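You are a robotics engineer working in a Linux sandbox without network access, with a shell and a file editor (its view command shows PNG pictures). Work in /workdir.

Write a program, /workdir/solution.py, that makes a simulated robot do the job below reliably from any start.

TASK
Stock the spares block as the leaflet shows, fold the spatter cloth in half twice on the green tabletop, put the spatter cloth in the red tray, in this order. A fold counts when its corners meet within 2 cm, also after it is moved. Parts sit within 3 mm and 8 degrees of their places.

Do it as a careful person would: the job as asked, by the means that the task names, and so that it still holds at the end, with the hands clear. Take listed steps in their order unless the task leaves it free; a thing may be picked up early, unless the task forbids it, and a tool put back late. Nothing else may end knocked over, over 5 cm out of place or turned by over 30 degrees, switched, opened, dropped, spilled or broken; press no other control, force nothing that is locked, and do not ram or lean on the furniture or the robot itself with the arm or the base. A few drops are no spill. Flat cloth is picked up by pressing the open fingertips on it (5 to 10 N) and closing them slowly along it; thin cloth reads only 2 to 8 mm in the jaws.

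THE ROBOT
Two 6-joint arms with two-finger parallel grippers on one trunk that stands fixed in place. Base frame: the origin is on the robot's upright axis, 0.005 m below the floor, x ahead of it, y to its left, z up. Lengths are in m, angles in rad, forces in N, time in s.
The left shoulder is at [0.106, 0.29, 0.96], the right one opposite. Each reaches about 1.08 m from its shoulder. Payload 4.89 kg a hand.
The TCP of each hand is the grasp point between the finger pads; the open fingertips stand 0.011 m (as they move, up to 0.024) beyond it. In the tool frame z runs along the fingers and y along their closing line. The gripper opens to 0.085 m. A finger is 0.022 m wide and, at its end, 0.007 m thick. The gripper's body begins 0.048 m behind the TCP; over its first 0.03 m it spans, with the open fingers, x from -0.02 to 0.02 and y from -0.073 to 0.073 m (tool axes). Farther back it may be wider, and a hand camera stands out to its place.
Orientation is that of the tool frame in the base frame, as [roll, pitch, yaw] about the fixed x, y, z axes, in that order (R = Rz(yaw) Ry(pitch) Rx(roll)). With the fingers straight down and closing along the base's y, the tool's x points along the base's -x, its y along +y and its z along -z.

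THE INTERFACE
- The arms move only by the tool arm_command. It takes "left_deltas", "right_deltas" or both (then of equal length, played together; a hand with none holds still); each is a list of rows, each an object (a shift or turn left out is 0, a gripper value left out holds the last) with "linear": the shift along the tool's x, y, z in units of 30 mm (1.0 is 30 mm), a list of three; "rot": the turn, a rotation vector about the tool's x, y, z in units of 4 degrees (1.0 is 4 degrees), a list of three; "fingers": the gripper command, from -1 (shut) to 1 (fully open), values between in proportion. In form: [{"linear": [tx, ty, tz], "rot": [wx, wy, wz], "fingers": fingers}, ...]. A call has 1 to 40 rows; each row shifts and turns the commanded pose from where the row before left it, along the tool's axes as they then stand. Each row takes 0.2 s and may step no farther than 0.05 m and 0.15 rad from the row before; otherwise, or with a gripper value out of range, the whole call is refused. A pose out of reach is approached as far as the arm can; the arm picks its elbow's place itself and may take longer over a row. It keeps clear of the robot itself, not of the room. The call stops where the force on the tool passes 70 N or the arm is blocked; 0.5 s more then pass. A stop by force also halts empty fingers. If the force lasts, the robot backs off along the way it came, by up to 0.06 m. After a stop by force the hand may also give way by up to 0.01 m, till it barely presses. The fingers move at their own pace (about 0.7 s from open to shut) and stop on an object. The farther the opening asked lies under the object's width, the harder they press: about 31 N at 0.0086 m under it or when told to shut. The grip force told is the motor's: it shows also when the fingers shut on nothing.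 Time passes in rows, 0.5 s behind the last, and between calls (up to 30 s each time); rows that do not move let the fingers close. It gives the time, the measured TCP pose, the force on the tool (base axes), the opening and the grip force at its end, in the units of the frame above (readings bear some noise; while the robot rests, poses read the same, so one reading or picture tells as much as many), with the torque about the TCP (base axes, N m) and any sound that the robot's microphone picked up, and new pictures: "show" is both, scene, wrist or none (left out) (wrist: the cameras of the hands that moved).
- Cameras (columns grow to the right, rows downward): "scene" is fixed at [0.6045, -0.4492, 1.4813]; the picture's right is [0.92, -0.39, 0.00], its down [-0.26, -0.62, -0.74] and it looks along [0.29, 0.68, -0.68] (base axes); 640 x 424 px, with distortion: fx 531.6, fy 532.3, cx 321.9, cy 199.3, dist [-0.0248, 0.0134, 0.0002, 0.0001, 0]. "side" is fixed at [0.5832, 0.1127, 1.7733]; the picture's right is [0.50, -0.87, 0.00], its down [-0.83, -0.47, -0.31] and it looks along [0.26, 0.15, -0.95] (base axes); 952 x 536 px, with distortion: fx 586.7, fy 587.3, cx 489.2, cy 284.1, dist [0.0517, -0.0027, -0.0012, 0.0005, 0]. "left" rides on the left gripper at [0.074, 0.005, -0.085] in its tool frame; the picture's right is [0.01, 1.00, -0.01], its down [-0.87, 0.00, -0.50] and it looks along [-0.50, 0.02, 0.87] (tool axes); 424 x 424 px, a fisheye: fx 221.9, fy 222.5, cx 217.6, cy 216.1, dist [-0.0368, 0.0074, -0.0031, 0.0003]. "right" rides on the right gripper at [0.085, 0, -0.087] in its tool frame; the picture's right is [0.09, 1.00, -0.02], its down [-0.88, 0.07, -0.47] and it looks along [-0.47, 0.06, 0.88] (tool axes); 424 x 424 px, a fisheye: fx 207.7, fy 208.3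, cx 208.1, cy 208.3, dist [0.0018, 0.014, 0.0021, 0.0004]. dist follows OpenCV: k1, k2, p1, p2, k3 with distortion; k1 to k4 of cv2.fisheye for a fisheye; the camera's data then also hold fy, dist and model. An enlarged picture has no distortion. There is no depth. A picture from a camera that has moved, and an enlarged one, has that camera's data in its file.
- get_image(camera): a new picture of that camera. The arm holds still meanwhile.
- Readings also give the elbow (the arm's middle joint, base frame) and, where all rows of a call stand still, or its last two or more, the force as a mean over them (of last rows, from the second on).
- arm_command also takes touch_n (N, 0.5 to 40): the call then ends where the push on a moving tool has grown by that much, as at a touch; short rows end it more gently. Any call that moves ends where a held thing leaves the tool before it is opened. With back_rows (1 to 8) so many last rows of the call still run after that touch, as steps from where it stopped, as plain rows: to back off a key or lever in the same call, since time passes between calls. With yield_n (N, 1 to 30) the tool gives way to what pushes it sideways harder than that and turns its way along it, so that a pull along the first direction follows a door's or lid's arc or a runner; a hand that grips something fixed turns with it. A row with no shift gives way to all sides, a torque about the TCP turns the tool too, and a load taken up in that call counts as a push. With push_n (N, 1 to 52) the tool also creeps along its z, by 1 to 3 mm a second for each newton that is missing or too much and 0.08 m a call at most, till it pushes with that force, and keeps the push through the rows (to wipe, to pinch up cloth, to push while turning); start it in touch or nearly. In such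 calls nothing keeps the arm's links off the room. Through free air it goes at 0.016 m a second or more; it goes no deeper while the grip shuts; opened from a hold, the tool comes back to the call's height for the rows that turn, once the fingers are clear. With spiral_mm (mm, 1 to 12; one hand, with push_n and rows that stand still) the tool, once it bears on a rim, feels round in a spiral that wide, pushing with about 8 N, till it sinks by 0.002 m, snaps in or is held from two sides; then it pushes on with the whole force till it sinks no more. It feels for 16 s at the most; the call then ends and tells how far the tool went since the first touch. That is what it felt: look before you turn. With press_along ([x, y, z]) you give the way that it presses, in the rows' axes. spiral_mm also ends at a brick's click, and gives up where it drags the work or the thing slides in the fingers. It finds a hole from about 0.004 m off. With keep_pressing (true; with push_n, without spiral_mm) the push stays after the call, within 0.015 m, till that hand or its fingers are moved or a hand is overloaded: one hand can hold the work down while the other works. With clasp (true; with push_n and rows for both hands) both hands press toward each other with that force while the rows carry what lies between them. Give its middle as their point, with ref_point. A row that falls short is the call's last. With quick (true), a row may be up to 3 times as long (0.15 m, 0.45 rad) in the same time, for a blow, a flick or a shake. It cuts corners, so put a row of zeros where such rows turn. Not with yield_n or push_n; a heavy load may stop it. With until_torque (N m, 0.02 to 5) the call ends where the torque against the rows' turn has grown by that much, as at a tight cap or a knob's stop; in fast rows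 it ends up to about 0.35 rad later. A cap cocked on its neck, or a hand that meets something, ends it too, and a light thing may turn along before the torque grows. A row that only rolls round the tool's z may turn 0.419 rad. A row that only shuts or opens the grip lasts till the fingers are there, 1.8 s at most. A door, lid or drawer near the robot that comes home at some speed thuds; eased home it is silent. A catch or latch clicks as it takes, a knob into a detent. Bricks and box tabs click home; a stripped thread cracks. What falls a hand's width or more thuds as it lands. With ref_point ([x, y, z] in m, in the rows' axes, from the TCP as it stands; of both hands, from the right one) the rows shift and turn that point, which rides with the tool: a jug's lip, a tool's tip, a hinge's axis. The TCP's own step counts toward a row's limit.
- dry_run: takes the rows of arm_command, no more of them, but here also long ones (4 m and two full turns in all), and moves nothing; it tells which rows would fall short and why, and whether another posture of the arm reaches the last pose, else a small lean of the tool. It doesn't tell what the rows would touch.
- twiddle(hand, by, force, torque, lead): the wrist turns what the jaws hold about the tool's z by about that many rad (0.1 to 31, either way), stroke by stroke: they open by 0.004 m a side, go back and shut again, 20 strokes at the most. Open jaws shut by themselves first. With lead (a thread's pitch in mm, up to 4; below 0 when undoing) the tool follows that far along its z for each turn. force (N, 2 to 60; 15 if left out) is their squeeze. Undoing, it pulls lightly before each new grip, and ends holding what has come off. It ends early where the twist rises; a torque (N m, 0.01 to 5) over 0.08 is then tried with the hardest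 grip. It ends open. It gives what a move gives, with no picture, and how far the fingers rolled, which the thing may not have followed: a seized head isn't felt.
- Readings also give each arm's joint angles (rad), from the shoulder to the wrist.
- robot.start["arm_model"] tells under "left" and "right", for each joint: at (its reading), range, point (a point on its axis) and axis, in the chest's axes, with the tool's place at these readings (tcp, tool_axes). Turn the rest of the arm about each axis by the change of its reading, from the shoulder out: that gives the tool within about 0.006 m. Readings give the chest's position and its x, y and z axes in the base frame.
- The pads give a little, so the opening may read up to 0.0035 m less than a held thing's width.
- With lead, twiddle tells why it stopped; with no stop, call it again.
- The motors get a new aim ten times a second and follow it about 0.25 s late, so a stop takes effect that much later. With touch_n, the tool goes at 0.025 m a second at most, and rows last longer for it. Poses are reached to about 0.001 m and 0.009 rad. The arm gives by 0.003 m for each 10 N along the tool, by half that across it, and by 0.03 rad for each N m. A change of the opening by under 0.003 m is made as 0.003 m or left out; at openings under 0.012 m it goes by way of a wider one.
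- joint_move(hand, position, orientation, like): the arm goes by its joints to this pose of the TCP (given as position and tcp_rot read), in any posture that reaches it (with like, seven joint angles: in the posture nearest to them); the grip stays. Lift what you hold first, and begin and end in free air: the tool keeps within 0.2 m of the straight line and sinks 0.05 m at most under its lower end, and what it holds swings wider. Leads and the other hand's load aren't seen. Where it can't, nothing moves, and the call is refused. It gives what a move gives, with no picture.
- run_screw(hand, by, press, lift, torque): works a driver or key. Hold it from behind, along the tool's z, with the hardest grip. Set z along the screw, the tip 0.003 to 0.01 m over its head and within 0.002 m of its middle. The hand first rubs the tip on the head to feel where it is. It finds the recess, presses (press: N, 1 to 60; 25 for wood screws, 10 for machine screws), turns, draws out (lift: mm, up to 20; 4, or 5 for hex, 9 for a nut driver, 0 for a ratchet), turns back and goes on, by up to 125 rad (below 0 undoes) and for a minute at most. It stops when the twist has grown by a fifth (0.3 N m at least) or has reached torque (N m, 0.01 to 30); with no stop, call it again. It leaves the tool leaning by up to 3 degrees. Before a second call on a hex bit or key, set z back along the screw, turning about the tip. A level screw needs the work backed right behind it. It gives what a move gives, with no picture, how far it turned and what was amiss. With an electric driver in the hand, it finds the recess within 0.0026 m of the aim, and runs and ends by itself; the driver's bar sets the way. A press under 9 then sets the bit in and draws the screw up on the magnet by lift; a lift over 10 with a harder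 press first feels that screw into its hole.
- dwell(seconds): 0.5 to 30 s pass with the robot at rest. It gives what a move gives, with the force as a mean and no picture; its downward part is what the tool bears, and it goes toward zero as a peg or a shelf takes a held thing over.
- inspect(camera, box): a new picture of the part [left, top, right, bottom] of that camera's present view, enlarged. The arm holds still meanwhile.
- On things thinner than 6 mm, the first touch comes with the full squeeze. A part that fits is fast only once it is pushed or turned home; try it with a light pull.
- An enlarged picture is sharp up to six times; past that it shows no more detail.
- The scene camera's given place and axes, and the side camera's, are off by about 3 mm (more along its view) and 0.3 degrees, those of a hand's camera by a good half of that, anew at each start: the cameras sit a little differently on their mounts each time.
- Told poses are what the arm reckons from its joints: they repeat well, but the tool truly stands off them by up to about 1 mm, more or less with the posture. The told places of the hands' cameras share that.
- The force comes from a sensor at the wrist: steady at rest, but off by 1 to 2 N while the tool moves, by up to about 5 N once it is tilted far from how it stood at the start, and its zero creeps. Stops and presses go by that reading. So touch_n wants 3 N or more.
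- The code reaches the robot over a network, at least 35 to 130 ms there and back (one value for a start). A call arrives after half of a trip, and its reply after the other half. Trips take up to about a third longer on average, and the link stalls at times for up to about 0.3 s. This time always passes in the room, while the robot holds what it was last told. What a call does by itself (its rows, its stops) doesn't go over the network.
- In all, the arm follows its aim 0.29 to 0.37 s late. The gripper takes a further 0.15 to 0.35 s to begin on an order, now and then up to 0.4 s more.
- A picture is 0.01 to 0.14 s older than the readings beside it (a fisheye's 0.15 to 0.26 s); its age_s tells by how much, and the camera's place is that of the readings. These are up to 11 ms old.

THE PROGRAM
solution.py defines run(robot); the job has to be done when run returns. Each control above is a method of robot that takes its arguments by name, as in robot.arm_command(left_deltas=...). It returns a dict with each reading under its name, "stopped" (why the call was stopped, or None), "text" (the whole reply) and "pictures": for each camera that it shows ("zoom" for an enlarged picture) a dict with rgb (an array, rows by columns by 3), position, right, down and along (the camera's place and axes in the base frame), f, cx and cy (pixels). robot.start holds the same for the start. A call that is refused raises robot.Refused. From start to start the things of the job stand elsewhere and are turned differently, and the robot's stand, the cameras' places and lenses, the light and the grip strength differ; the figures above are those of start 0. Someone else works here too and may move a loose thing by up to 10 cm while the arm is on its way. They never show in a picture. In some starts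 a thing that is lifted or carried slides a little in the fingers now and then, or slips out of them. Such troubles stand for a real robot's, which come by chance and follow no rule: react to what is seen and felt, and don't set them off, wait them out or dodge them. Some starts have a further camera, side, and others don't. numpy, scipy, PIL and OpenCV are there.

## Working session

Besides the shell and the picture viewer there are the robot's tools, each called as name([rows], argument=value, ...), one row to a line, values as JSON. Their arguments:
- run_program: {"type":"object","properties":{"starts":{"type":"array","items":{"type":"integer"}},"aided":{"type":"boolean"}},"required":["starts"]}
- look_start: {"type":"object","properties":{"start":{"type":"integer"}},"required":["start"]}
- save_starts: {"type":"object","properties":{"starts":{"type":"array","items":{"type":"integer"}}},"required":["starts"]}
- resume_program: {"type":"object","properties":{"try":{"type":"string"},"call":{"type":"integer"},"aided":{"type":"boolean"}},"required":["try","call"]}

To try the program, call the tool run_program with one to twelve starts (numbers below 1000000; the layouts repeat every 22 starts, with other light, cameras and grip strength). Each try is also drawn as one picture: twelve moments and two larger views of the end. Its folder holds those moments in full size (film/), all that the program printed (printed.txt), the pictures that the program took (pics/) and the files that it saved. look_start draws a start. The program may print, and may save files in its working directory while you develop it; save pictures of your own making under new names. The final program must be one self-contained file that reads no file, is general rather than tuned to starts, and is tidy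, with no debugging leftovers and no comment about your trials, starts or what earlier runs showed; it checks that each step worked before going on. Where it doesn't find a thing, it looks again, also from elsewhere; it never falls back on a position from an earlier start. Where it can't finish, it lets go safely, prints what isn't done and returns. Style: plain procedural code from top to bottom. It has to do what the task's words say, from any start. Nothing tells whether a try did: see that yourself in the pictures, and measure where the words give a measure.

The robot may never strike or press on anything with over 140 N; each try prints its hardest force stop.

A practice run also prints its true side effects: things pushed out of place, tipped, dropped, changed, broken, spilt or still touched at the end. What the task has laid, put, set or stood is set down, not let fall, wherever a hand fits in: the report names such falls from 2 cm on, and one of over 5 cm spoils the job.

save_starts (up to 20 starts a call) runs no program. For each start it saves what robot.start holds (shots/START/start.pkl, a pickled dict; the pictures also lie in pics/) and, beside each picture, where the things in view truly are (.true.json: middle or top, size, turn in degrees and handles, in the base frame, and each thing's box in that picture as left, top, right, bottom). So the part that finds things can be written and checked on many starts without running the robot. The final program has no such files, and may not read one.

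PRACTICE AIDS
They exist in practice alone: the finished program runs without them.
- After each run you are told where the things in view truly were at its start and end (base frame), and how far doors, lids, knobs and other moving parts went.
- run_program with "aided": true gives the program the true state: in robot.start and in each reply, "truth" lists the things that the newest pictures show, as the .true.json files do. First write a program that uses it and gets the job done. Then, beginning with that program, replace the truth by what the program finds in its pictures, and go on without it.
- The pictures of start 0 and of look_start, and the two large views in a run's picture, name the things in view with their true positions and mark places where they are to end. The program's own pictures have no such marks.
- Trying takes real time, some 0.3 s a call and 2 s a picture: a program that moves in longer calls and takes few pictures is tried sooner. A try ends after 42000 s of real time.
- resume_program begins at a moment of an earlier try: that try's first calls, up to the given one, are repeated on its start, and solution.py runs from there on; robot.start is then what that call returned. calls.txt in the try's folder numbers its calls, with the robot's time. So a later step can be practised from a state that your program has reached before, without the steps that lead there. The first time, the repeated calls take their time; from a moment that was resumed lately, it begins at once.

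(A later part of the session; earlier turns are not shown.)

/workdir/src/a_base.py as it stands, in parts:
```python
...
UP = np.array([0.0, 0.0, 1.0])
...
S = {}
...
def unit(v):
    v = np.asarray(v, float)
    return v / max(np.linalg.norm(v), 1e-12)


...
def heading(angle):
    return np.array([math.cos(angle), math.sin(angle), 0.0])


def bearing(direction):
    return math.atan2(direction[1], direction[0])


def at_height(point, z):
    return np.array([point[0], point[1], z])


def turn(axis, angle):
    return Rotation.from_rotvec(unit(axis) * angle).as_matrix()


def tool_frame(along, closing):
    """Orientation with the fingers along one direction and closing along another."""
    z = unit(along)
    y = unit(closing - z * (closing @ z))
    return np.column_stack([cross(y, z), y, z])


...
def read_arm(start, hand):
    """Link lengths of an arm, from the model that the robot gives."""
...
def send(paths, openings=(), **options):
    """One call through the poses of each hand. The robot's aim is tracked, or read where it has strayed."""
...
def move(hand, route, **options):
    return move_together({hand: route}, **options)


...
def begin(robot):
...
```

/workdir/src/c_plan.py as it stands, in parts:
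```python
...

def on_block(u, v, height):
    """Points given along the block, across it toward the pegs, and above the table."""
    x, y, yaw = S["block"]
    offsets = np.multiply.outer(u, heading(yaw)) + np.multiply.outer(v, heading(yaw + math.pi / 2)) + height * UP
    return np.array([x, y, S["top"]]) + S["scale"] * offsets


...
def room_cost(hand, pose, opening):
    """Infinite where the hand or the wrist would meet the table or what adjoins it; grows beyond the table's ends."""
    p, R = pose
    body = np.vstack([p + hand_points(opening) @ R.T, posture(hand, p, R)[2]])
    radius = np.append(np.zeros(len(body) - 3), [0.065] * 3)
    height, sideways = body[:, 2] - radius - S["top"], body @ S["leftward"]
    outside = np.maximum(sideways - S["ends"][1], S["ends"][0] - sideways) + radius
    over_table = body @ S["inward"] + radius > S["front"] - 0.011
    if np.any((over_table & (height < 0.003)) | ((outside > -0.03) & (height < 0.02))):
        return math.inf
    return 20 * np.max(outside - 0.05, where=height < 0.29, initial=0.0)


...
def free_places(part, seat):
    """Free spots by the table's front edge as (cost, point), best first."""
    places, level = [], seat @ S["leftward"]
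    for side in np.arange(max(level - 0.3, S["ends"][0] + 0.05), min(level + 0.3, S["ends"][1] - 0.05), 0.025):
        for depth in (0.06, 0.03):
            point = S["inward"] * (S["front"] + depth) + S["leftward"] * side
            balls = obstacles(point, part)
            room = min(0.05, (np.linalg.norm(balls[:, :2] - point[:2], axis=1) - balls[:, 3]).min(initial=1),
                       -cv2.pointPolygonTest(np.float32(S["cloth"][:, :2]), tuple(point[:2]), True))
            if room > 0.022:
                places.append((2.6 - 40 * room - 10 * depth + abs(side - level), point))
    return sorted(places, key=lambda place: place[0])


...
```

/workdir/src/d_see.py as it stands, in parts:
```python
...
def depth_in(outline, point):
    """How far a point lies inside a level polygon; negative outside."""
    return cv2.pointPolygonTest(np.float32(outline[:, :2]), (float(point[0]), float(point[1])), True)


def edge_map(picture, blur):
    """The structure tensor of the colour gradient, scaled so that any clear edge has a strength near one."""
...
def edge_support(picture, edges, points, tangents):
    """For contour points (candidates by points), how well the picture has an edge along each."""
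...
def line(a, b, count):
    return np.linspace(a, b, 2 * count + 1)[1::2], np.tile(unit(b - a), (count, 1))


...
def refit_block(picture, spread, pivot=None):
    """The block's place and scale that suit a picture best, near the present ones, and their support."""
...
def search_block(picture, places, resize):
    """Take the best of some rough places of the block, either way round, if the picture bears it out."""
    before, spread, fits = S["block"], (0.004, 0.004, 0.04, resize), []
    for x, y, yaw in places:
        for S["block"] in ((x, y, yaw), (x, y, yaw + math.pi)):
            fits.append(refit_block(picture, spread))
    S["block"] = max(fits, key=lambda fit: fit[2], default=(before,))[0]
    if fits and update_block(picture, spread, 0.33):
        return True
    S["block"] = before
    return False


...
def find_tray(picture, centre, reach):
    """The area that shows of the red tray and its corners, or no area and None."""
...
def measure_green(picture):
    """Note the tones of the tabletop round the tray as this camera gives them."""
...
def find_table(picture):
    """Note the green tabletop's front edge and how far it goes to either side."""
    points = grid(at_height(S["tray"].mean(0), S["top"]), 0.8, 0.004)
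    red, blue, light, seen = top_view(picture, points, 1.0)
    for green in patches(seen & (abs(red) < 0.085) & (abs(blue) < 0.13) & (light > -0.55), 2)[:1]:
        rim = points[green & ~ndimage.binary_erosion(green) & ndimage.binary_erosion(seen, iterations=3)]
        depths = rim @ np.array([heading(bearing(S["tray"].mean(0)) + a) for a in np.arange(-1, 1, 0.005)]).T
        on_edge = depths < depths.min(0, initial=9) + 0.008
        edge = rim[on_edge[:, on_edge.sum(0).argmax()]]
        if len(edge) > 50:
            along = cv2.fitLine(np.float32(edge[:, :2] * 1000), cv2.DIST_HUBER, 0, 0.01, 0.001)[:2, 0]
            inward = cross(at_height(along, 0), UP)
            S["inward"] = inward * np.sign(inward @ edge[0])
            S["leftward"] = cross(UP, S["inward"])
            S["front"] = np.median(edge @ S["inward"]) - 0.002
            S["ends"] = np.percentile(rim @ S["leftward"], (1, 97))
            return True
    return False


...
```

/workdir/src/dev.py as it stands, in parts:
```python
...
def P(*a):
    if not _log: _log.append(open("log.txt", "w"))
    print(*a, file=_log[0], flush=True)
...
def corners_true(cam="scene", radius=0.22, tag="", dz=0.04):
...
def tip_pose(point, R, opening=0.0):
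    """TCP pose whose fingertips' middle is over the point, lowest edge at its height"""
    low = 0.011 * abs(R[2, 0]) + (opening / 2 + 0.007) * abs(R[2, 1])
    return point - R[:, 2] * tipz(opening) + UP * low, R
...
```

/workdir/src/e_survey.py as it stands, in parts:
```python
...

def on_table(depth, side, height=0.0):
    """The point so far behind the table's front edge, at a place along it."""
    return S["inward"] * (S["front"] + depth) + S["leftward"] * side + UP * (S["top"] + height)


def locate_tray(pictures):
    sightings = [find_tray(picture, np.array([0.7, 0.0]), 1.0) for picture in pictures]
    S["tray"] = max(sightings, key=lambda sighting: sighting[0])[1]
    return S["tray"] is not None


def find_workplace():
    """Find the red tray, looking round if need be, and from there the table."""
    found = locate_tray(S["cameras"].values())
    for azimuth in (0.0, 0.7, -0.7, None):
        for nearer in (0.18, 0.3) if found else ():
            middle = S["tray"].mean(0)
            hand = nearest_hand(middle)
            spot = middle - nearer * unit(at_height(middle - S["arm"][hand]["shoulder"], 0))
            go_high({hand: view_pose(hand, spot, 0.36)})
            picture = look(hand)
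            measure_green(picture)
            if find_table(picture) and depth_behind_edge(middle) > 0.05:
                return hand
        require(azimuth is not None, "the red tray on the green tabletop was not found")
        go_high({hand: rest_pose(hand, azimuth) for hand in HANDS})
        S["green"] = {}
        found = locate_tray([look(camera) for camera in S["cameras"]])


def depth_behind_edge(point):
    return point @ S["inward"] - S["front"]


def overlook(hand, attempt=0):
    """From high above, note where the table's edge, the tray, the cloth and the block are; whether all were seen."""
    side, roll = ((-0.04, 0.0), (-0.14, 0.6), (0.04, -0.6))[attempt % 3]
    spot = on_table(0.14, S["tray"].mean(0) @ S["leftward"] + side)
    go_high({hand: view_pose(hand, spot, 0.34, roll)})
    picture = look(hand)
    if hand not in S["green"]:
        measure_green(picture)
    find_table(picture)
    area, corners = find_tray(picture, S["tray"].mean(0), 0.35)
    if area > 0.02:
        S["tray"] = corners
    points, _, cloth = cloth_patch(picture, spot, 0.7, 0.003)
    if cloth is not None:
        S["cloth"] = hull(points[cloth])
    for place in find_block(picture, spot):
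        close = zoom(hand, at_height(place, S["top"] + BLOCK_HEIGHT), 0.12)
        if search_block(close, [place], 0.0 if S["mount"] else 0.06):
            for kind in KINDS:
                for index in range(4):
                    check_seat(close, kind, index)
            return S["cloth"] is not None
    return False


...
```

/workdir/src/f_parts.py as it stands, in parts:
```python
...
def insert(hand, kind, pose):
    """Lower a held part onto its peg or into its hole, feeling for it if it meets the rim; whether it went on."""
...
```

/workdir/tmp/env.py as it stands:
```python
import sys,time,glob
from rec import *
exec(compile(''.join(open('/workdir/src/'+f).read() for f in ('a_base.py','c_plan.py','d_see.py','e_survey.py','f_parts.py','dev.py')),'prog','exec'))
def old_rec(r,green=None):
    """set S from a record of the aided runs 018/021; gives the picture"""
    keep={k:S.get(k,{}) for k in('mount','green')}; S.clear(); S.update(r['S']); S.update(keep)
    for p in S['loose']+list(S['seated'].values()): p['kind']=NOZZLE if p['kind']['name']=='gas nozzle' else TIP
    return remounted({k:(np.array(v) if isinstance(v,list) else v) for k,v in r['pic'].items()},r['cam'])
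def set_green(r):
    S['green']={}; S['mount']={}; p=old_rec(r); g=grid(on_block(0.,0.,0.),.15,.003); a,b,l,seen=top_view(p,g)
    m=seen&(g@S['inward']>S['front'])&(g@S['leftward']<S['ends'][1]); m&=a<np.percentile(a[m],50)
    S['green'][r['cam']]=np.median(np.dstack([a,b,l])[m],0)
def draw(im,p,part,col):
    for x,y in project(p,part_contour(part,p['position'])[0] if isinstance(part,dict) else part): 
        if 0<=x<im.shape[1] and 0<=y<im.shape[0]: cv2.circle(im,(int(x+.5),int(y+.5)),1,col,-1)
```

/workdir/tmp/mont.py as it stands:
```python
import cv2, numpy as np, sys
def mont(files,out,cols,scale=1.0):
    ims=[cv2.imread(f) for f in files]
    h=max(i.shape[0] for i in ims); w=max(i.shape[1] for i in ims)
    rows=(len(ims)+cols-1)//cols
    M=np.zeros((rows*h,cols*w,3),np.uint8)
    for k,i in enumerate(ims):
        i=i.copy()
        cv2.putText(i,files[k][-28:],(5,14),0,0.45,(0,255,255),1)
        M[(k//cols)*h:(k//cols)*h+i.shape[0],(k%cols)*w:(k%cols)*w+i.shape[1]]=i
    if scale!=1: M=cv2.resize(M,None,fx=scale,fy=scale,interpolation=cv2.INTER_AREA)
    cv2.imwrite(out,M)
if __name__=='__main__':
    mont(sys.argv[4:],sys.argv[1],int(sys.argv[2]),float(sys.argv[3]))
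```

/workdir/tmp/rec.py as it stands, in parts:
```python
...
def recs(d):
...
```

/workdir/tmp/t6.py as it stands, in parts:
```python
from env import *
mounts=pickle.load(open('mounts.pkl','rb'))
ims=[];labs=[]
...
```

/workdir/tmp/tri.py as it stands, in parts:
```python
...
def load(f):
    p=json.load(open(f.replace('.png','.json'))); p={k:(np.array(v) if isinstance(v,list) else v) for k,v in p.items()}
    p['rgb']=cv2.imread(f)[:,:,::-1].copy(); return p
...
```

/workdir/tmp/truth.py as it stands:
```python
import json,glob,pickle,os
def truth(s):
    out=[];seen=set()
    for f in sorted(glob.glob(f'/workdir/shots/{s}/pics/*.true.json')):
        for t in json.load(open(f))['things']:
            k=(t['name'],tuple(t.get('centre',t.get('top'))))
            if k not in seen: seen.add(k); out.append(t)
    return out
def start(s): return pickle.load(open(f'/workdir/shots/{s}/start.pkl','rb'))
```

View /workdir/tmp/m.png

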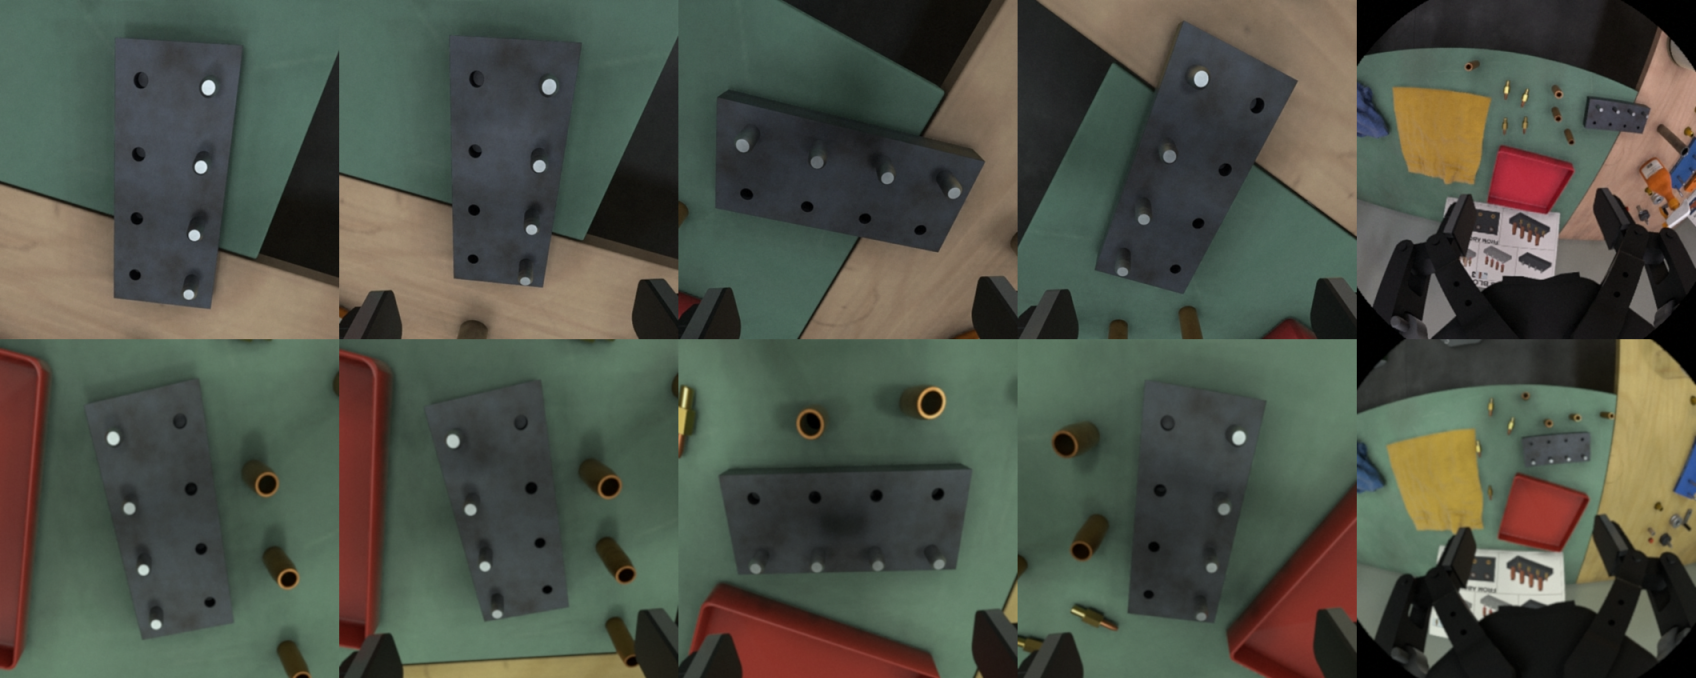

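```bash
cd /workdir && python - <<'E'
s=open('src/c_plan.py').read()
s=s.replace('''point = S["inward"] * (S["front"] + depth) + S["leftward"] * side''','''point = on_table(depth, side)''')
s=s.replace('''def on_block(''','''def on_table(depth, side, height=0.0):
    """The point so far behind the table's front edge, at a place along it."""
    return S["inward"] * (S["front"] + depth) + S["leftward"] * side + UP * (S["top"] + height)


def depth_behind_edge(points):
    return points @ S["inward"] - S["front"]


def on_block(''')
s=s.replace('''-cv2.pointPolygonTest(np.float32(S["cloth"][:, :2]), tuple(point[:2]), True))''','''-depth_in(S["cloth"], point))''')
open('src/c_plan.py','w').write(s)
s=open('src/e_survey.py').read()
a=s.index("def on_table("); s=s[:a]+s[s.index("def locate_tray"):]
a=s.index("def depth_behind_edge("); s=s[:a]+s[s.index("def overlook"):]
open('src/e_survey.py','w').write(s)
E
cd tmp; python - <<'E'
from env import *
from truth import *
print([[t['size'] for t in truth(s) if t['name']=='green tabletop'][0][:2] for s in range(0,40,5)])
mounts=pickle.load(open('mounts.pkl','rb'))
for d in sorted(mounts):
    R=recs(d); hi=[r for r in R if r['tag'][0]=='high' and r['tags'][0]=='zoom']; S['mount']={hi[0]['cam']:mounts[d]}; S['green']={}
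    fish=[r for r in R if r['tag'][0]=='high' and r['cam']==hi[0]['cam']][0]; p=old_rec(fish); side=S['ends'][1]-.3; T=on_table(0,side); tc=S['tray'].mean(0); ta=bearing(S['inward']); te=S['ends'][1]
    measure_green(p); ok=find_table(p); a,c=find_tray(p,tc,.35); keep={k:S[k] for k in('inward','leftward','front','ends')}
    z=old_rec(hi[1]); S.update(keep); P_,Tn=line(on_table(0,side-.05),on_table(0,side+.05),30); ds=np.arange(-.02,.02,.0002)
    s=edge_support(z,edge_map(z,1.),P_+ds[:,None,None]*S['inward'],Tn+0*ds[:,None,None]).mean(1)
    print(d[-7:],ok,'truth depth',round(depth_behind_edge(T)*1000,1),'edge at',round(ds[s.argmax()]*1000,1),'ang',round(math.degrees(bearing(S['inward'])-ta),1),'end',round(S['ends'][1]-te,3),'tray',((c.mean(0)-tc)[:2]*1000).round(1),'cam depth',round(depth_behind_edge(p['position']),2))
E
```

```text
[[1.724, 0.69], [1.724, 0.69], [1.724, 0.69], [1.724, 0.69], [1.724, 0.69], [1.724, 0.69], [1.724, 0.69], [1.724, 0.69]]
_start0 True truth depth 6.5 edge at 2.0 ang 0.1 end -0.003 tray [-0.7 -3. ] cam depth 0.07
start12 True truth depth 3.0 edge at 1.6 ang -0.2 end 0.004 tray [ 0.  -1.5] cam depth 0.09
_start1 True truth depth 8.3 edge at 0.4 ang -0.2 end -0.002 tray [-3. -3.] cam depth -0.01
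start13 True truth depth 5.9 edge at 2.0 ang -0.5 end 0.002 tray [ 0. -3.] cam depth 0.07
start17 True truth depth 3.7 edge at 1.4 ang -0.5 end 0.005 tray [-2.9 -4.3] cam depth 0.06
_start2 True truth depth 6.3 edge at 2.2 ang -0.3 end 0.005 tray [-1.6 -1.6] cam depth 0.09
start21 True truth depth 5.2 edge at 1.4 ang 0.1 end -0.001 tray [-1.7 -1.2] cam depth 0.1
_start3 True truth depth 10.1 edge at 3.4 ang -0.2 end 0.001 tray [-3.1 -3.2] cam depth 0.07
_start5 True truth depth 9.8 edge at 2.4 ang 0.4 end -0.005 tray [0.6 0.4] cam depth 0.09
_start7 True truth depth 7.4 edge at 2.8 ang -0.3 end 0.003 tray [-2.2 -2.1] cam depth 0.07
```

```bash
cd /workdir && sed -i 's/np.median(edge @ S\["inward"\]) - 0.002/np.median(edge @ S["inward"])/' src/d_see.py && sed -i 's/0\.345/0.35/g' src/dev.py && ./mk x13
```

```text
(no output)
```

run_program(starts=[1,3,5,12], aided=true)

```text
start 1: the program ran to its end; ended at 322 s after 161 calls; force stops 0; side effects: none; picture: runs/023_start1/film.png
truly, at the start (base frame, m): spares block middle [0.92, 0.103, 0.768], turned 63.0 degrees; gas nozzle middle [0.85, -0.041, 0.771], turned -51.0 degrees; contact tip middle [0.79, -0.091, 0.75], turned 45.0 degrees; gas nozzle middle [0.801, -0.019, 0.771], turned 28.0 degrees; contact tip middle [0.754, -0.117, 0.75], turned 52.0 degrees; gas nozzle middle [0.665, -0.146, 0.771], turned -169.0 degrees; contact tip middle [0.852, -0.124, 0.75], turned 57.0 degrees; gas nozzle middle [0.918, -0.035, 0.771], turned 39.0 degrees; contact tip middle [0.832, -0.168, 0.75], turned 55.0 degrees; spatter cloth middle [0.768, -0.36, 0.746], its own corners [[0.753, -0.158, 0.745], [0.566, -0.365, 0.746], [0.794, -0.549, 0.745], [0.955, -0.365, 0.745]], 97%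 lying open; green tabletop top [0.611, -0.714, 0.744], turned -129.0 degrees; red tray top [1.023, -0.206, 0.748], turned -134.0 degrees; blue work t-shirt middle [0.45, -0.623, 0.767], its own corners (two of the hem, then the upper outer ends) [[0.631, -0.516, 0.745], [0.484, -0.577, 0.745], [0.518, -0.722, 0.756], [0.587, -0.572, 0.76]], the middle of its top edge [0.359, -0.759, 0.785], 23% lying open; black paint tin middle [0.797, 0.347, 0.805], turned 136.0 degrees
truly, at the end (base frame, m): spares block middle [0.92, 0.103, 0.768], turned 63.0 degrees; gas nozzle middle [0.93, 0.169, 0.795], turned 21.0 degrees; contact tip middle [0.969, 0.15, 0.779], turned 136.0 degrees; gas nozzle middle [0.91, 0.131, 0.795], turned 100.0 degrees; contact tip middle [0.929, 0.074, 0.779], turned 89.0 degrees; gas nozzle middle [0.871, 0.056, 0.795], turned 115.0 degrees; contact tip middle [0.948, 0.112, 0.779], turned 135.0 degrees; gas nozzle middle [0.89, 0.093, 0.795], turned 127.0 degrees; contact tip middle [0.909, 0.036, 0.779], turned 49.0 degrees; spatter cloth middle [0.768, -0.36, 0.746], its own corners [[0.753, -0.158, 0.745], [0.566, -0.365, 0.746], [0.794, -0.549, 0.745], [0.955, -0.365, 0.745]], 97% lying open; green tabletop top [0.611, -0.714, 0.744], turned -129.0 degrees; red tray top [1.023, -0.206, 0.748], turned -134.0 degrees; blue work t-shirt middle [0.45, -0.623, 0.767], its own corners (two of the hem, then the upper outer ends) [[0.631, -0.516, 0.745], [0.484, -0.577, 0.745], [0.518, -0.722, 0.756], [0.587, -0.572, 0.76]], the middle of its top edge [0.359, -0.759, 0.785], 23% lying open

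start 3: the program ran to its end; ended at 472 s after 251 calls; force stops 0; side effects: none; picture: runs/023_start3/film.png
truly, at the start (base frame, m): spares block middle [0.808, 0.37, 0.766], turned -88.0 degrees; gas nozzle middle [0.734, 0.411, 0.769], turned -30.0 degrees; contact tip middle [0.747, 0.266, 0.75], turned 69.0 degrees; gas nozzle middle [0.728, 0.49, 0.769], turned -54.0 degrees; contact tip middle [0.697, 0.226, 0.75], turned 79.0 degrees; gas nozzle middle [0.744, 0.35, 0.769], turned -34.0 degrees; contact tip middle [0.792, 0.183, 0.75], turned 87.0 degrees; gas nozzle middle [0.682, 0.306, 0.769], turned -128.0 degrees; contact tip middle [0.913, 0.191, 0.75], turned 83.0 degrees; spatter cloth middle [0.88, 0.034, 0.745], its own corners [[0.741, 0.181, 0.745], [0.726, -0.097, 0.746], [1.019, -0.097, 0.745], [1.028, 0.147, 0.745]], 97% lying open; green tabletop top [0.934, -0.369, 0.744], turned -96.0 degrees; red tray top [0.994, 0.322, 0.748], turned -112.0 degrees; water bottle middle [0.57, 0.681, 0.88], turned 150.0 degrees; blue work t-shirt middle [0.749, -0.38, 0.766], its own corners (two of the hem, then the upper outer ends) [[0.843, -0.191, 0.745], [0.752, -0.323, 0.745], [0.86, -0.426, 0.756], [0.837, -0.263, 0.76]], the middle of its top edge [0.747, -0.543, 0.785], 23% lying open
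truly, at the end (base frame, m): spares block middle [0.808, 0.37, 0.766], turned -88.0 degrees; gas nozzle middle [0.828, 0.351, 0.791], turned 45.0 degrees; contact tip middle [0.79, 0.31, 0.777], turned 154.0 degrees; gas nozzle middle [0.827, 0.391, 0.791], turned -24.0 degrees; contact tip middle [0.786, 0.429, 0.777], turned 121.0 degrees; gas nozzle middle [0.83, 0.311, 0.791], turned -33.0 degrees; contact tip middle [0.787, 0.389, 0.777], turned 148.0 degrees; gas nozzle middle [0.826, 0.43, 0.791], turned 23.0 degrees; contact tip middle [0.789, 0.35, 0.777], turned 61.0 degrees; spatter cloth middle [0.88, 0.036, 0.745], its own corners [[0.741, 0.184, 0.745], [0.725, -0.095, 0.746], [1.017, -0.096, 0.745], [1.028, 0.148, 0.745]], 97% lying open; green tabletop top [0.934, -0.369, 0.744], turned -96.0 degrees; red tray top [0.994, 0.322, 0.748], turned -112.0 degrees; water bottle middle [0.57, 0.681, 0.88], turned 150.0 degrees

start 5: the program ran to its end; ended at 428 s after 212 calls; force stops 0; side effects: none; picture: runs/023_start5/film.png
truly, at the start (base frame, m): spares block middle [0.815, -0.185, 0.763], turned -122.0 degrees; gas nozzle middle [0.789, -0.11, 0.765], turned 91.0 degrees; contact tip middle [0.711, -0.198, 0.746], turned 51.0 degrees; gas nozzle middle [0.618, -0.265, 0.765], turned -103.0 degrees; contact tip middle [0.67, -0.249, 0.746], turned 45.0 degrees; gas nozzle middle [0.732, -0.149, 0.765], turned 32.0 degrees; contact tip middle [0.738, -0.267, 0.746], turned 60.0 degrees; gas nozzle middle [0.584, -0.312, 0.765], turned -107.0 degrees; contact tip middle [0.737, -0.34, 0.746], turned 65.0 degrees; spatter cloth middle [0.688, -0.517, 0.742], its own corners [[0.649, -0.318, 0.741], [0.488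, -0.546, 0.742], [0.736, -0.702, 0.741], [0.875, -0.5, 0.741]], 97% lying open; green tabletop top [0.519, -0.874, 0.74], turned -131.0 degrees; red tray top [0.951, -0.359, 0.744], turned -126.0 degrees; degreaser spray bottle middle [0.82, 0.174, 0.853], turned 65.0 degrees; blue work t-shirt middle [0.36, -0.778, 0.763], its own corners (two of the hem, then the upper outer ends) [[0.545, -0.676, 0.742], [0.396, -0.732, 0.741], [0.426, -0.878, 0.753], [0.5, -0.731, 0.756]], the middle of its top edge [0.266, -0.911, 0.781], 23% lying open
truly, at the end (base frame, m): spares block middle [0.816, -0.186, 0.763], turned -121.0 degrees; gas nozzle middle [0.865, -0.145, 0.788], turned 142.0 degrees; contact tip middle [0.788, -0.193, 0.773], turned -31.0 degrees; gas nozzle middle [0.824, -0.122, 0.803], turned 143.0 degrees; contact tip middle [0.767, -0.228, 0.773], turned 90.0 degrees; gas nozzle middle [0.843, -0.18, 0.788], turned 67.0 degrees; contact tip middle [0.829, -0.124, 0.773], turned 47.0 degrees; gas nozzle middle [0.801, -0.249, 0.788], turned -66.0 degrees; contact tip middle [0.809, -0.159, 0.773], turned 48.0 degrees; spatter cloth middle [0.688, -0.517, 0.742], its own corners [[0.649, -0.318, 0.741], [0.488, -0.546, 0.742], [0.736, -0.702, 0.741], [0.875, -0.5, 0.741]], 97% lying open; green tabletop top [0.519, -0.874, 0.74], turned -131.0 degrees; red tray top [0.951, -0.359, 0.744], turned -126.0 degrees; round frame foot middle [0.701, 0.438, 0.761], turned 10.0 degrees
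FAILED a gas nozzle could not be seated

start 12: the program ran to its end; ended at 310 s after 161 calls; force stops 0; side effects: none; picture: runs/023_start12/film.png
truly, at the start (base frame, m): spares block middle [0.92, -0.114, 0.759], turned -119.0 degrees; gas nozzle middle [0.983, -0.024, 0.762], turned 39.0 degrees; contact tip middle [0.779, -0.157, 0.742], turned 52.0 degrees; gas nozzle middle [0.809, -0.059, 0.762], turned -68.0 degrees; contact tip middle [0.747, -0.2, 0.742], turned 66.0 degrees; gas nozzle middle [0.852, -0.055, 0.762], turned -18.0 degrees; contact tip middle [0.834, -0.207, 0.742], turned 50.0 degrees; gas nozzle middle [0.784, -0.123, 0.762], turned -41.0 degrees; contact tip middle [0.837, -0.29, 0.742], turned 61.0 degrees; spatter cloth middle [0.736, -0.413, 0.737], its own corners [[0.731, -0.211, 0.737], [0.533, -0.407, 0.738], [0.751, -0.604, 0.737], [0.921, -0.429, 0.737]], 96% lying open; green tabletop top [0.543, -0.772, 0.736], turned -134.0 degrees; red tray top [1.036, -0.287, 0.74], turned -134.0 degrees; blue work t-shirt middle [0.391, -0.666, 0.758], its own corners (two of the hem, then the upper outer ends) [[0.582, -0.576, 0.737], [0.429, -0.623, 0.737], [0.45, -0.771, 0.748], [0.533, -0.629, 0.752]], the middle of its top edge [0.288, -0.793, 0.777], 23% lying open
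truly, at the end (base frame, m): spares block middle [0.918, -0.115, 0.759], turned -119.0 degrees; gas nozzle middle [0.968, -0.069, 0.786], turned 53.0 degrees; contact tip middle [0.889, -0.123, 0.771], turned 46.0 degrees; gas nozzle middle [0.906, -0.181, 0.786], turned -22.0 degrees; contact tip middle [0.868, -0.16, 0.771], turned 105.0 degrees; gas nozzle middle [0.948, -0.107, 0.786], turned 40.0 degrees; contact tip middle [0.93, -0.049, 0.771], turned 77.0 degrees; gas nozzle middle [0.927, -0.144, 0.786], turned -41.0 degrees; contact tip middle [0.91, -0.086, 0.771], turned 46.0 degrees; spatter cloth middle [0.736, -0.413, 0.737], its own corners [[0.732, -0.21, 0.737], [0.533, -0.407, 0.738], [0.75, -0.603, 0.737], [0.921, -0.428, 0.737]], 96% lying open; green tabletop top [0.543, -0.772, 0.736], turned -134.0 degrees; red tray top [1.036, -0.287, 0.74], turned -134.0 degrees; blue work t-shirt middle [0.391, -0.666, 0.758], its own corners (two of the hem, then the upper outer ends) [[0.582, -0.576, 0.737], [0.429, -0.623, 0.737], [0.45, -0.771, 0.748], [0.533, -0.629, 0.752]], the middle of its top edge [0.288, -0.793, 0.777], 23% lying open
```

```bash
cd /workdir; for s in 1 3 5; do echo == $s; grep -v "seat_part.*True" runs/023_start$s/log.txt | cut -c1-230; done
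```

```text
== 1
2 4 find_workplace () -> right 
24 42 touch_table (left) -> 0.7435 
24 42 survey (right,0) -> left top 0.7435 sc 1.042 blk (0.9207,0.1036,1.0896) front 0.571@-39.1 ends [-0.1991, 0.6888] seated 0 loose (gS[918, -35, 743]s0.63,gS[664, -145, 743]s0.62,gS[850, -41, 743]s0.61,gS[801, -18, 743]s0.60,cL
160 315 survey (left,0) -> left top 0.7435 sc 1.042 blk (0.9198,0.1031,1.0913) front 0.571@-39.2 ends [-0.2184, 0.6898] seated 8 loose () TRUE top 0.744 front 0.574@-39.0
== 3
2 4 find_workplace () -> left 
21 33 touch_table (left) -> 0.7434 
21 33 survey (left,0) -> left top 0.7434 sc 0.963 blk (0.8071,0.3697,4.7430) front 0.617@-6.0 ends [-0.1962, 0.5888] seated 0 loose (gS[744, 351, 743]s0.56,gS[680, 307, 743]s0.56,cL[675, 230, 749]s0.54,cL[726, 274, 749]s0.53,gS[72
165 310 survey (left,0) -> left top 0.7434 sc 0.963 blk (0.8072,0.3693,1.6029) front 0.617@-5.8 ends [-0.306, 0.5895] seated 2 loose (gS[829, 351, 766]s0.57,gS[826, 391, 766]s0.56,gS[830, 310, 766]s0.56,gS[825, 430, 766]s0.55) TRU
172 334 update_block ({},(0.0020,0.0020,0.0200,0),0.3400,[0.7892, 0.3089, 0.7656]) -> False 
186 352 survey (left,0) -> left top 0.7434 sc 0.963 blk (0.8068,0.3698,1.6019) front 0.613@-6.3 ends [-0.2965, 0.5943] seated 4 loose (gS[827, 391, 766]s0.59,gS[831, 310, 766]s0.57,gS[825, 430, 766]s0.57,gS[829, 352, 766]s0.56) TR
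199 391 seat_part (left,gS[825, 430, 766]s0.70,0) -> False 
208 394 survey (left,0) -> left top 0.7434 sc 0.963 blk (0.8070,0.3697,1.6058) front 0.613@-6.2 ends [-0.1987, 0.5935] seated 1 loose (gS[827, 392, 766]s0.57,gS[829, 351, 766]s0.57,gS[804, 311, 766]s0.52,gS[831, 311, 766]s0.52) TR
215 416 update_block ({},(0.0020,0.0020,0.0200,0),0.3400,[0.7892, 0.3093, 0.7656]) -> False 
225 430 seat_part (left,gS[810, 311, 766]s0.42,0) -> False 
234 435 survey (left,1) -> left top 0.7434 sc 0.963 blk (0.8070,0.3704,4.7462) front 0.613@-6.2 ends [-0.383, 0.596] seated 7 loose (gS[827, 414, 766]s0.48) TRUE top 0.744 front 0.617@-6.0
250 467 survey (left,0) -> left top 0.7434 sc 0.963 blk (0.8067,0.3696,4.7450) front 0.610@-6.5 ends [-0.289, 0.5965] seated 8 loose () TRUE top 0.744 front 0.617@-6.0
== 5
2 4 find_workplace () -> right 
21 38 touch_table (right) -> 0.7399 
21 38 survey (right,0) -> right top 0.7399 sc 0.976 blk (0.8156,-0.1860,4.1560) front 0.615@-40.5 ends [-0.21, 0.5305] seated 0 loose (gS[585, -312, 740]s0.67,gS[733, -150, 740]s0.65,gS[789, -110, 740]s0.64,gS[619, -265, 740]s0.62
164 316 survey (right,0) -> right top 0.7399 sc 0.976 blk (0.8163,-0.1867,1.0255) front 0.613@-40.5 ends [-0.207, 0.5312] seated 3 loose (gS[866, -144, 762]s0.68,gS[823, -214, 762]s0.67,gS[844, -180, 762]s0.67,gS[802, -249, 762]s0
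177 364 seat_part (right,gS[822, -214, 762]s0.74,3) -> False 
181 367 survey (right,0) -> right top 0.7399 sc 0.976 blk (0.8162,-0.1864,4.1712) front 0.614@-40.5 ends [-0.211, 0.5321] seated 7 loose (gS[836, -127, 762]s0.53) TRUE top 0.74 front 0.615@-41.0
187 381 take (right,gS[838, -139, 762]s0.40,[0.5, 0.866, 0.0],0) -> None 
187 381 seat_part (right,gS[838, -139, 762]s0.40,2) -> False 
191 384 survey (right,1) -> right top 0.7399 sc 0.976 blk (0.8163,-0.1866,4.1678) front 0.613@-40.5 ends [-0.4139, 0.5318] seated 7 loose (gS[827, -114, 762]s0.52) TRUE top 0.74 front 0.615@-41.0
193 390 look_at_part (right,gS[827, -114, 762]s0.52) -> False 
193 390 seat_part (right,gS[827, -114, 762]s0.52,2) -> False 
197 395 survey (right,2) -> right top 0.7399 sc 0.976 blk (0.8160,-0.1865,4.1685) front 0.613@-40.8 ends [0.0383, 0.5394] seated 7 loose (gS[822, -116, 762]s0.49) TRUE top 0.74 front 0.615@-41.0
199 403 look_at_part (right,gS[822, -116, 762]s0.49) -> False 
199 403 seat_part (right,gS[822, -116, 762]s0.49,2) -> False 
203 407 survey (right,3) -> right top 0.7399 sc 0.976 blk (0.8164,-0.1867,4.1677) front 0.615@-40.4 ends [-0.2035, 0.5312] seated 7 loose (gS[825, -115, 762]s0.53) TRUE top 0.74 front 0.615@-41.0
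205 413 look_at_part (right,gS[825, -115, 762]s0.53) -> False 
205 413 seat_part (right,gS[825, -115, 762]s0.53,2) -> False 
209 417 survey (right,4) -> right top 0.7399 sc 0.976 blk (0.8159,-0.1868,4.1664) front 0.613@-40.6 ends [-0.4147, 0.5326] seated 7 loose (gS[827, -114, 762]s0.53) TRUE top 0.74 front 0.615@-41.0
211 423 look_at_part (right,gS[827, -114, 762]s0.53) -> False 
211 423 seat_part (right,gS[827, -114, 762]s0.53,2) -> False 
```

```bash
cd /workdir && python - <<'E'
s=open('src/d_see.py').read()
s=s.replace('''    """Take the best of some rough places of the block, either way round, if the picture bears it out."""''','''    """Take the best of some rough places of the block if the picture bears it out.

    The holes and pegs tell which way round an empty block stands; a stocked one is taken not to have turned about.
    """''')
s=s.replace('''        for S["block"] in ((x, y, yaw), (x, y, yaw + math.pi)):
            fits.append(refit_block(picture, spread))''','''        for way in (yaw, yaw + math.pi):
            if not S["seated"] or math.cos(way - before[2]) > 0:
                S["block"] = (x, y, way)
                fits.append(refit_block(picture, spread))''')
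s=s.replace('''            S["ends"] = np.percentile(rim @ S["leftward"], (1, 97))''','''            right, left = np.percentile(rim @ S["leftward"], (1, 97))
            S["ends"] = (min(right, S.get("ends", [right])[0]), left)''')
open('src/d_see.py','w').write(s)
E
cat runs/012_start16/log.txt runs/013_start16/log.txt runs/017_start16/log.txt | cut -c1-260 | grep -v "^None"; sed -n 1,40p src/x6.py; ls runs/013_start16/pics runs/017_start16/pics | grep png | tr '\n' ' '; python - <<'E'
import sys; sys.path.insert(0,'/workdir/tmp')
from env import *
from truth import *
print(read_arm(start(0),'left'),read_arm(start(0),'right'))
E
```

```text
pinched 0.0021 [ 0.0009 -0.0212  0.0033] [0.3 0.9 7.5] 0.0029 None 9.8
pinched 0.0012 [-0.0005  0.0216  0.0032] [ 0.5 -1.2  7.4] 0.0035 None 18.9
pinched [[.7, .216, .734], [.708, .032, .737], [.992, -.005, .734], [.983, .261, .734]] 0.754 0.88 | outline [[.708, .032], [.992, -.005], [.983, .261], [.7, .216]]
hang [[.598, .175, 1.034], [.601, -.006, 1.041], [.614, -.03, .803], [.614, .214, .812]] 1.06 0.2 | outline [[.614, -.03], [.635, -.03], [.625, .215], [.614, .214]]
touch [[.679, .173, .94], [.682, -.009, .949], [.709, -.042, .734], [.682, .197, .734]] 0.966 0.23 | outline [[.709, -.042], [.74, -.044], [.718, .215], [.682, .197]]
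half [[.749, .172, .865], [.751, -.01, .874], [.709, -.042, .739], [.714, .223, .735]] 0.891 0.4 | outline [[.709, -.042], [.797, -.051], [.806, .224], [.714, .223]]
back [[.645, .174, .806], [.646, -.007, .816], [.709, -.042, .739], [.714, .223, .735]] 0.834 0.48 | outline [[.646, -.007], [.797, -.051], [.795, .223], [.645, .174]]
down [[.706, .183, .735], [.708, .0, .743], [.709, -.042, .739], [.714, .223, .735]] 0.763 0.34 | outline [[.709, -.042], [.799, -.051], [.8, .225], [.714, .223]]
open [[.707, .188, .735], [.708, -.012, .738], [.709, -.042, .739], [.715, .223, .735]] 0.769 0.33 | outline [[.709, -.042], [.798, -.051], [.798, .225], [.715, .223]]
end [[.708, .2, .735], [.708, -.017, .737], [.709, -.042, .739], [.715, .223, .735]] 0.767 0.34 | outline [[.709, -.042], [.798, -.051], [.798, .225], [.715, .223]]
gaps [0.007 0.023 0.   ] [ 0.001 -0.025  0.002]
touch [[.658, .205, .904], [.661, .019, .913], [.625, -.014, .739], [.635, .251, .735]] 0.93 0.33 | outline [[.625, -.014], [.697, -.019], [.703, .25], [.635, .251]]
half [[.75, .202, .834], [.751, .018, .842], [.625, -.014, .739], [.635, .251, .735]] 0.859 0.59 | outline [[.625, -.014], [.784, -.014], [.784, .236], [.635, .251]]
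down [[.626, .213, .736], [.623, .027, .745], [.625, -.014, .739], [.634, .252, .735]] 0.762 0.49 | outline [[.625, -.014], [.751, -.024], [.77, .248], [.634, .252]]
open [[.629, .242, .738], [.619, .003, .741], [.626, -.017, .739], [.634, .252, .735]] 0.754 0.5 | outline [[.626, -.017], [.759, -.023], [.771, .249], [.634, .252]]
end [[.629, .242, .738], [.619, .004, .741], [.626, -.017, .739], [.634, .252, .735]] 0.754 0.5 | outline [[.626, -.017], [.759, -.023], [.771, .249], [.634, .252]]
gaps [ 0.005  0.01  -0.003] [ 0.007 -0.021 -0.002]
start [[.721, .263, .738], [.575, .191, .742], [.556, .184, .736], [.727, .264, .734]] 0.782 0.43 | outline [[.56, .048], [.811, .151], [.727, .264], [.556, .184]]
at [[.721, .263, .738], [.575, .191, .742], [.556, .184, .736], [.727, .264, .734]] 0.782 0.43 | outline [[.56, .048], [.811, .151], [.727, .264], [.556, .184]]
0.0029
hang [[.584, .181, .758], [.574, .181, 1.013], [.579, .179, 1.031], [.577, .17, .761]] 1.034 0.06 | outline [[.569, .07], [.601, .046], [.589, .185], [.569, .18]]
touch [[.62, .192, .734], [.695, .188, .921], [.697, .181, .938], [.611, .185, .735]] 0.941 0.18 | outline [[.69, .045], [.709, .181], [.611, .185], [.597, .047]]
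half [[.62, .192, .734], [.747, .184, .844], [.748, .181, .866], [.611, .184, .735]] 0.871 0.31 | outline [[.775, .044], [.772, .175], [.62, .192], [.598, .047]]
down [[.62, .192, .734], [.629, .193, .744], [.612, .188, .75], [.611, .184, .735]] 0.759 0.26 | outline [[.727, .035], [.751, .176], [.612, .188], [.598, .046]]
end [[.619, .192, .734], [.632, .196, .745], [.61, .189, .741], [.611, .184, .736]] 0.756 0.26 | outline [[.729, .035], [.752, .176], [.61, .189], [.598, .046]]

def run(robot):
    begin(robot)
    var = {221.9: 0, 208.4: 1}.get(robot.start["pictures"]["left"]["f"], 2)
    zt = things(robot.start, "green tabletop")[0]["top"][2]
    C = np.array(things(robot.start, "spatter cloth")[0]["own_corners"])
    S["cc"] = C.mean(0)
    k = 0
    for opening, force, tilt in [(0.03, 7, 0.3), (0.04, 7, 0.3), (0.05, 7, 0.3), (0.04, 7, 0.0), (0.04, 7, 0.55), (0.04, 4, 0.3), (0.04, 12, 0.3)]:
        for h, i, j, m in (("left", 0, 1, 3), ("right", 1, 0, 2)):
            C[:, 2] = zt
            inw, d = unit(C[j] - C[i]), unit(C[m] - C[i])
            sg = 1 if h == "left" else -1
            if var == 0:    # along the edge
                closing, point, fwd = -inw * sg, C[i] + inw * (opening / 2 + 0.008) + d * 0.02, d
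            elif var == 1:  # across the diagonal, ridge runs out at the corner
                fwd = unit(inw + d); closing = cross(UP, fwd); point = C[i] + fwd * (opening / 2 + 0.02)
            else:           # along the edge, outer finger half off the cloth
                closing, point, fwd = -inw * sg, C[i] + inw * (opening / 2 - 0.004) + d * 0.02, d
            R = tool_frame(lean(fwd, tilt), closing)
            p = tip_pose(point, R, opening)[0]
            move(h, [(p + UP * 0.05, R), (p + UP * 0.012, R)], opening=opening)
            move(h, [(p - UP * 0.006, R)], step=0.003, touch_n=4)
            ops = [opening] * 3 + list(np.arange(opening - 0.004, 0.0119, -0.004)) + [0] * 3
            r = send({h: [S["aim"][h]] * len(ops)}, ops, push_n=force, press_along=(R.T @ -UP).tolist())
            w0, dz, st = S["width"][h], (S["pose"][h][0] - p)[2], r["stopped"]
            q = S["aim"][h][0]
            r = move(h, [(q + UP * 0.04 + d * 0.01, R)], step=0.015)
            z = robot.inspect(camera=h, box=[130, 150, 300, 320])
            c = np.array(things(z, "spatter cloth")[0]["own_corners"])[i] - (S["pose"][h][0] + R[:, 2] * 0.024)
            P(h, opening, force, tilt, "dz %.1f" % (dz * 1000), "w", w0, S["width"][h], "corner", np.round(R.T @ c * 1000), (st or "")[:18], (r["stopped"] or "")[:18])
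            move(h, [(q + UP * 0.005, R)], step=0.015)
            set_fingers(h, opening)
            move(h, [(q + UP * 0.08, R)])
            C = np.array(things(robot.get_image(camera=h), "spatter cloth")[0]["own_corners"])
012_left.png 012_right.png 015_scene.png 016_zoom.png 018_zoom.png 019_left.png 019_right.png 021_zoom.png 022_left.png 022_right.png 023_zoom.png 024_left.png 024_right.png 027_zoom.png 048_scene.png 049_zoom.png 051_left.png 053_zoom.png 055_left.png 057_zoom.png 059_zoom.png 060_left.png 062_zoom.png 063_left.png 064_zoom.png 068_left.png 070_zoom.png {'shoulder': array([0.06  , 0.42  , 0.9601]), 'upper': np.float64(0.42499728786621144), 'fore': np.float64(0.3920198194381912), 'offset': np.float64(-0.13406673), 'wrist': np.float64(0.09998436999999999), 'tool': np.float64(0.24202495999999998), 'bend': [-1.15192, 4.76475], 'roll': 3.05433} {'shoulder': array([ 0.06  , -0.42  ,  0.9601]), 'upper': np.float64(0.424964058871764), 'fore': np.float64(0.3919848205620088), 'offset': np.float64(0.13404814), 'wrist': np.float64(0.10007112999999997), 'tool': np.float64(0.24208533999999998), 'bend': [-1.15192, 4.76475], 'roll': 3.05433}
```

```bash
cd /workdir && sed -n 1,22p src/x8.py | cut -c1-150; cat > src/x14.py <<'E'

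def xpress(h, point, R, opening, force, **k):
    p = tip_pose(point, R, opening)[0]
    move(h, [(p + UP * 0.1, R), (p + UP * 0.02, R)], opening=opening)
    move(h, [(p - UP * 0.006, R)], step=0.003, touch_n=3)
    send({h: [S["aim"][h]] * 4}, push_n=force, **k)
    return S["aim"][h][0]
def run(robot):
    begin(robot)
    zt = 0.733
    n = heading(math.radians(-1)); front = n @ [0.922, -0.259, 0] - 0.35
    S["cc"] = np.array([0.7, 0.1, zt])
    D = tool_frame(-UP, np.array([0, 1.0, 0]))
    move("left", [(np.array([0.45, 0.45, 1.0]), D)])
    corners_true(tag="start")
    O = S["outline"]; O[:, 2] = zt
    O = O[np.argsort(O[:, 1])]
    b, a = O[:2].mean(0), O[2:].mean(0)
    d = unit(a - b); c = (a + b) / 2
    h = "right"
    R = tool_frame(-UP, d)
    p = xpress(h, c, R, 0.085, 4)
    total = bearing(n) - bearing(d)
    c1 = c + n * (front + 0.16 - n @ c)
    pose = lambda t: (at_height(c + (c1 - c) * t, S["aim"][h][0][2]), turn(UP, total * t) @ R)
    r = move(h, [pose(t) for t in np.linspace(0, 1, 25)[1:]], push_n=4)
    P(r["stopped"], S["force"][h], S["pose"][h][0])
    q, R = S["aim"][h]
    move(h, [(q + UP * 0.05, R), (q + UP * 0.2, D)], show="wrist")
    move(h, [(np.array([0.45, -0.2, 1.0]), D)])
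    corners_true(dz=0, radius=0.2)
E
./mk x14
```

```text
VAR = 1
def run(robot):
    begin(robot)
    zt = 0.733
    n = heading(math.radians(-1)); front = n @ [0.922, -0.259, 0] - 0.345
    S["cc"] = np.array([0.72, 0.1, zt])
    D = tool_frame(-UP, np.array([0, 1.0, 0]))
    move("right", [(np.array([0.45, -0.3, 1.0]), D)])
    corners_true(tag="start")
    O = S["outline"]; O[:, 2] = zt
    O = O[np.argsort(O[:, 1])]
    a, b = O[:2].mean(0), O[2:].mean(0)
    d = unit(a - b); e = cross(UP, d)     # d: from the held edge into the body
    h = "left"
    if VAR == 0:
        R = tool_frame(lean(d, 0.3), e)
        xpinch(h, b + d * 0.022, R)
    else:
        R = tool_frame(lean(n, 0.0), -d)
        xpinch(h, b + d * 0.034, R, shift=d * 0.022)
    corners_true(tag="pinched")
    p = S["aim"][h][0]
```

resume_program(try="013_start16", call=19, aided=true)

```text
start 16: the program ran to its end; ended at 68 s after 10 calls; force stops 0; side effects: none; picture: runs/024_start16/film.png
truly, at the start (base frame, m): spares block middle [0.74, 0.445, 0.756], turned -80.0 degrees; gas nozzle middle [0.694, 0.599, 0.759], turned 132.0 degrees; contact tip middle [0.632, 0.348, 0.739], turned 108.0 degrees; gas nozzle middle [0.637, 0.388, 0.759], turned 160.0 degrees; contact tip middle [0.678, 0.291, 0.739], turned 105.0 degrees; gas nozzle middle [0.612, 0.255, 0.759], turned -161.0 degrees; contact tip middle [0.818, 0.295, 0.739], turned 73.0 degrees; gas nozzle middle [0.644, 0.514, 0.759], turned -138.0 degrees; contact tip middle [0.746, 0.287, 0.739], turned 85.0 degrees; spatter cloth middle [0.855, 0.124, 0.735], its own corners [[0.706, 0.261, 0.734], [0.711, -0.018, 0.735], [1.004, 0.003, 0.734], [0.996, 0.247, 0.734]], 97% lying open; green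 tabletop top [0.922, -0.259, 0.733], turned -91.0 degrees; red tray top [0.927, 0.425, 0.737], turned -87.0 degrees; spacer sleeve middle [0.461, 0.858, 0.75], turned 49.0 degrees; flanged bronze bush middle [0.568, 0.892, 0.747], turned 41.0 degrees; flanged bronze bush middle [0.485, 0.906, 0.747], turned -49.0 degrees
truly, at the end (base frame, m): spares block middle [0.74, 0.445, 0.756], turned -80.0 degrees; gas nozzle middle [0.694, 0.599, 0.759], turned 132.0 degrees; contact tip middle [0.632, 0.348, 0.739], turned 108.0 degrees; gas nozzle middle [0.637, 0.388, 0.759], turned 160.0 degrees; contact tip middle [0.678, 0.291, 0.739], turned 105.0 degrees; gas nozzle middle [0.612, 0.255, 0.759], turned -161.0 degrees; contact tip middle [0.818, 0.295, 0.739], turned 73.0 degrees; gas nozzle middle [0.644, 0.514, 0.759], turned -138.0 degrees; contact tip middle [0.746, 0.287, 0.739], turned 85.0 degrees; spatter cloth middle [0.74, 0.119, 0.736], its own corners [[0.861, 0.19, 0.738], [0.621, 0.185, 0.742], [0.6, 0.176, 0.738], [0.871, 0.187, 0.735]], 49% lying open; green tabletop top [0.922, -0.259, 0.733], turned -91.0 degrees; red tray top [0.927, 0.425, 0.737], turned -87.0 degrees; blue work t-shirt middle [0.739, -0.287, 0.756], its own corners (two of the hem, then the upper outer ends) [[0.815, -0.09, 0.735], [0.737, -0.229, 0.735], [0.854, -0.322, 0.746], [0.816, -0.162, 0.749]], the middle of its top edge [0.752, -0.449, 0.774], 23% lying open
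```

```bash
cd /workdir && cat > show <<'E'
#!/bin/bash
# show [k] [cols] [scale] : log + montage of the pictures of the k-th last run
d=$(/workdir/last $1); cut -c1-${W:-220} $d/log.txt; python /workdir/tmp/mont.py /workdir/tmp/m.png ${2:-3} ${3:-0.7} $(ls $d/pics/*.png | grep -v "${X:-scene.png}" | tail -${N:-12})
E
chmod +x show; ./show
```

```text
start [[.629, .242, .738], [.619, .004, .741], [.626, -.017, .739], [.634, .252, .735]] 0.754 0.5 | outline [[.626, -.017], [.759, -.023], [.771, .249], [.634, .252]]
None [-0.3  0.5  3.5] [0.7384 0.1146 0.7465]
 [[.861, .19, .738], [.621, .185, .742], [.6, .176, .738], [.871, .187, .735]] 0.754 0.49 | outline [[.606, .043], [.878, .049], [.871, .187], [.6, .176]]
```

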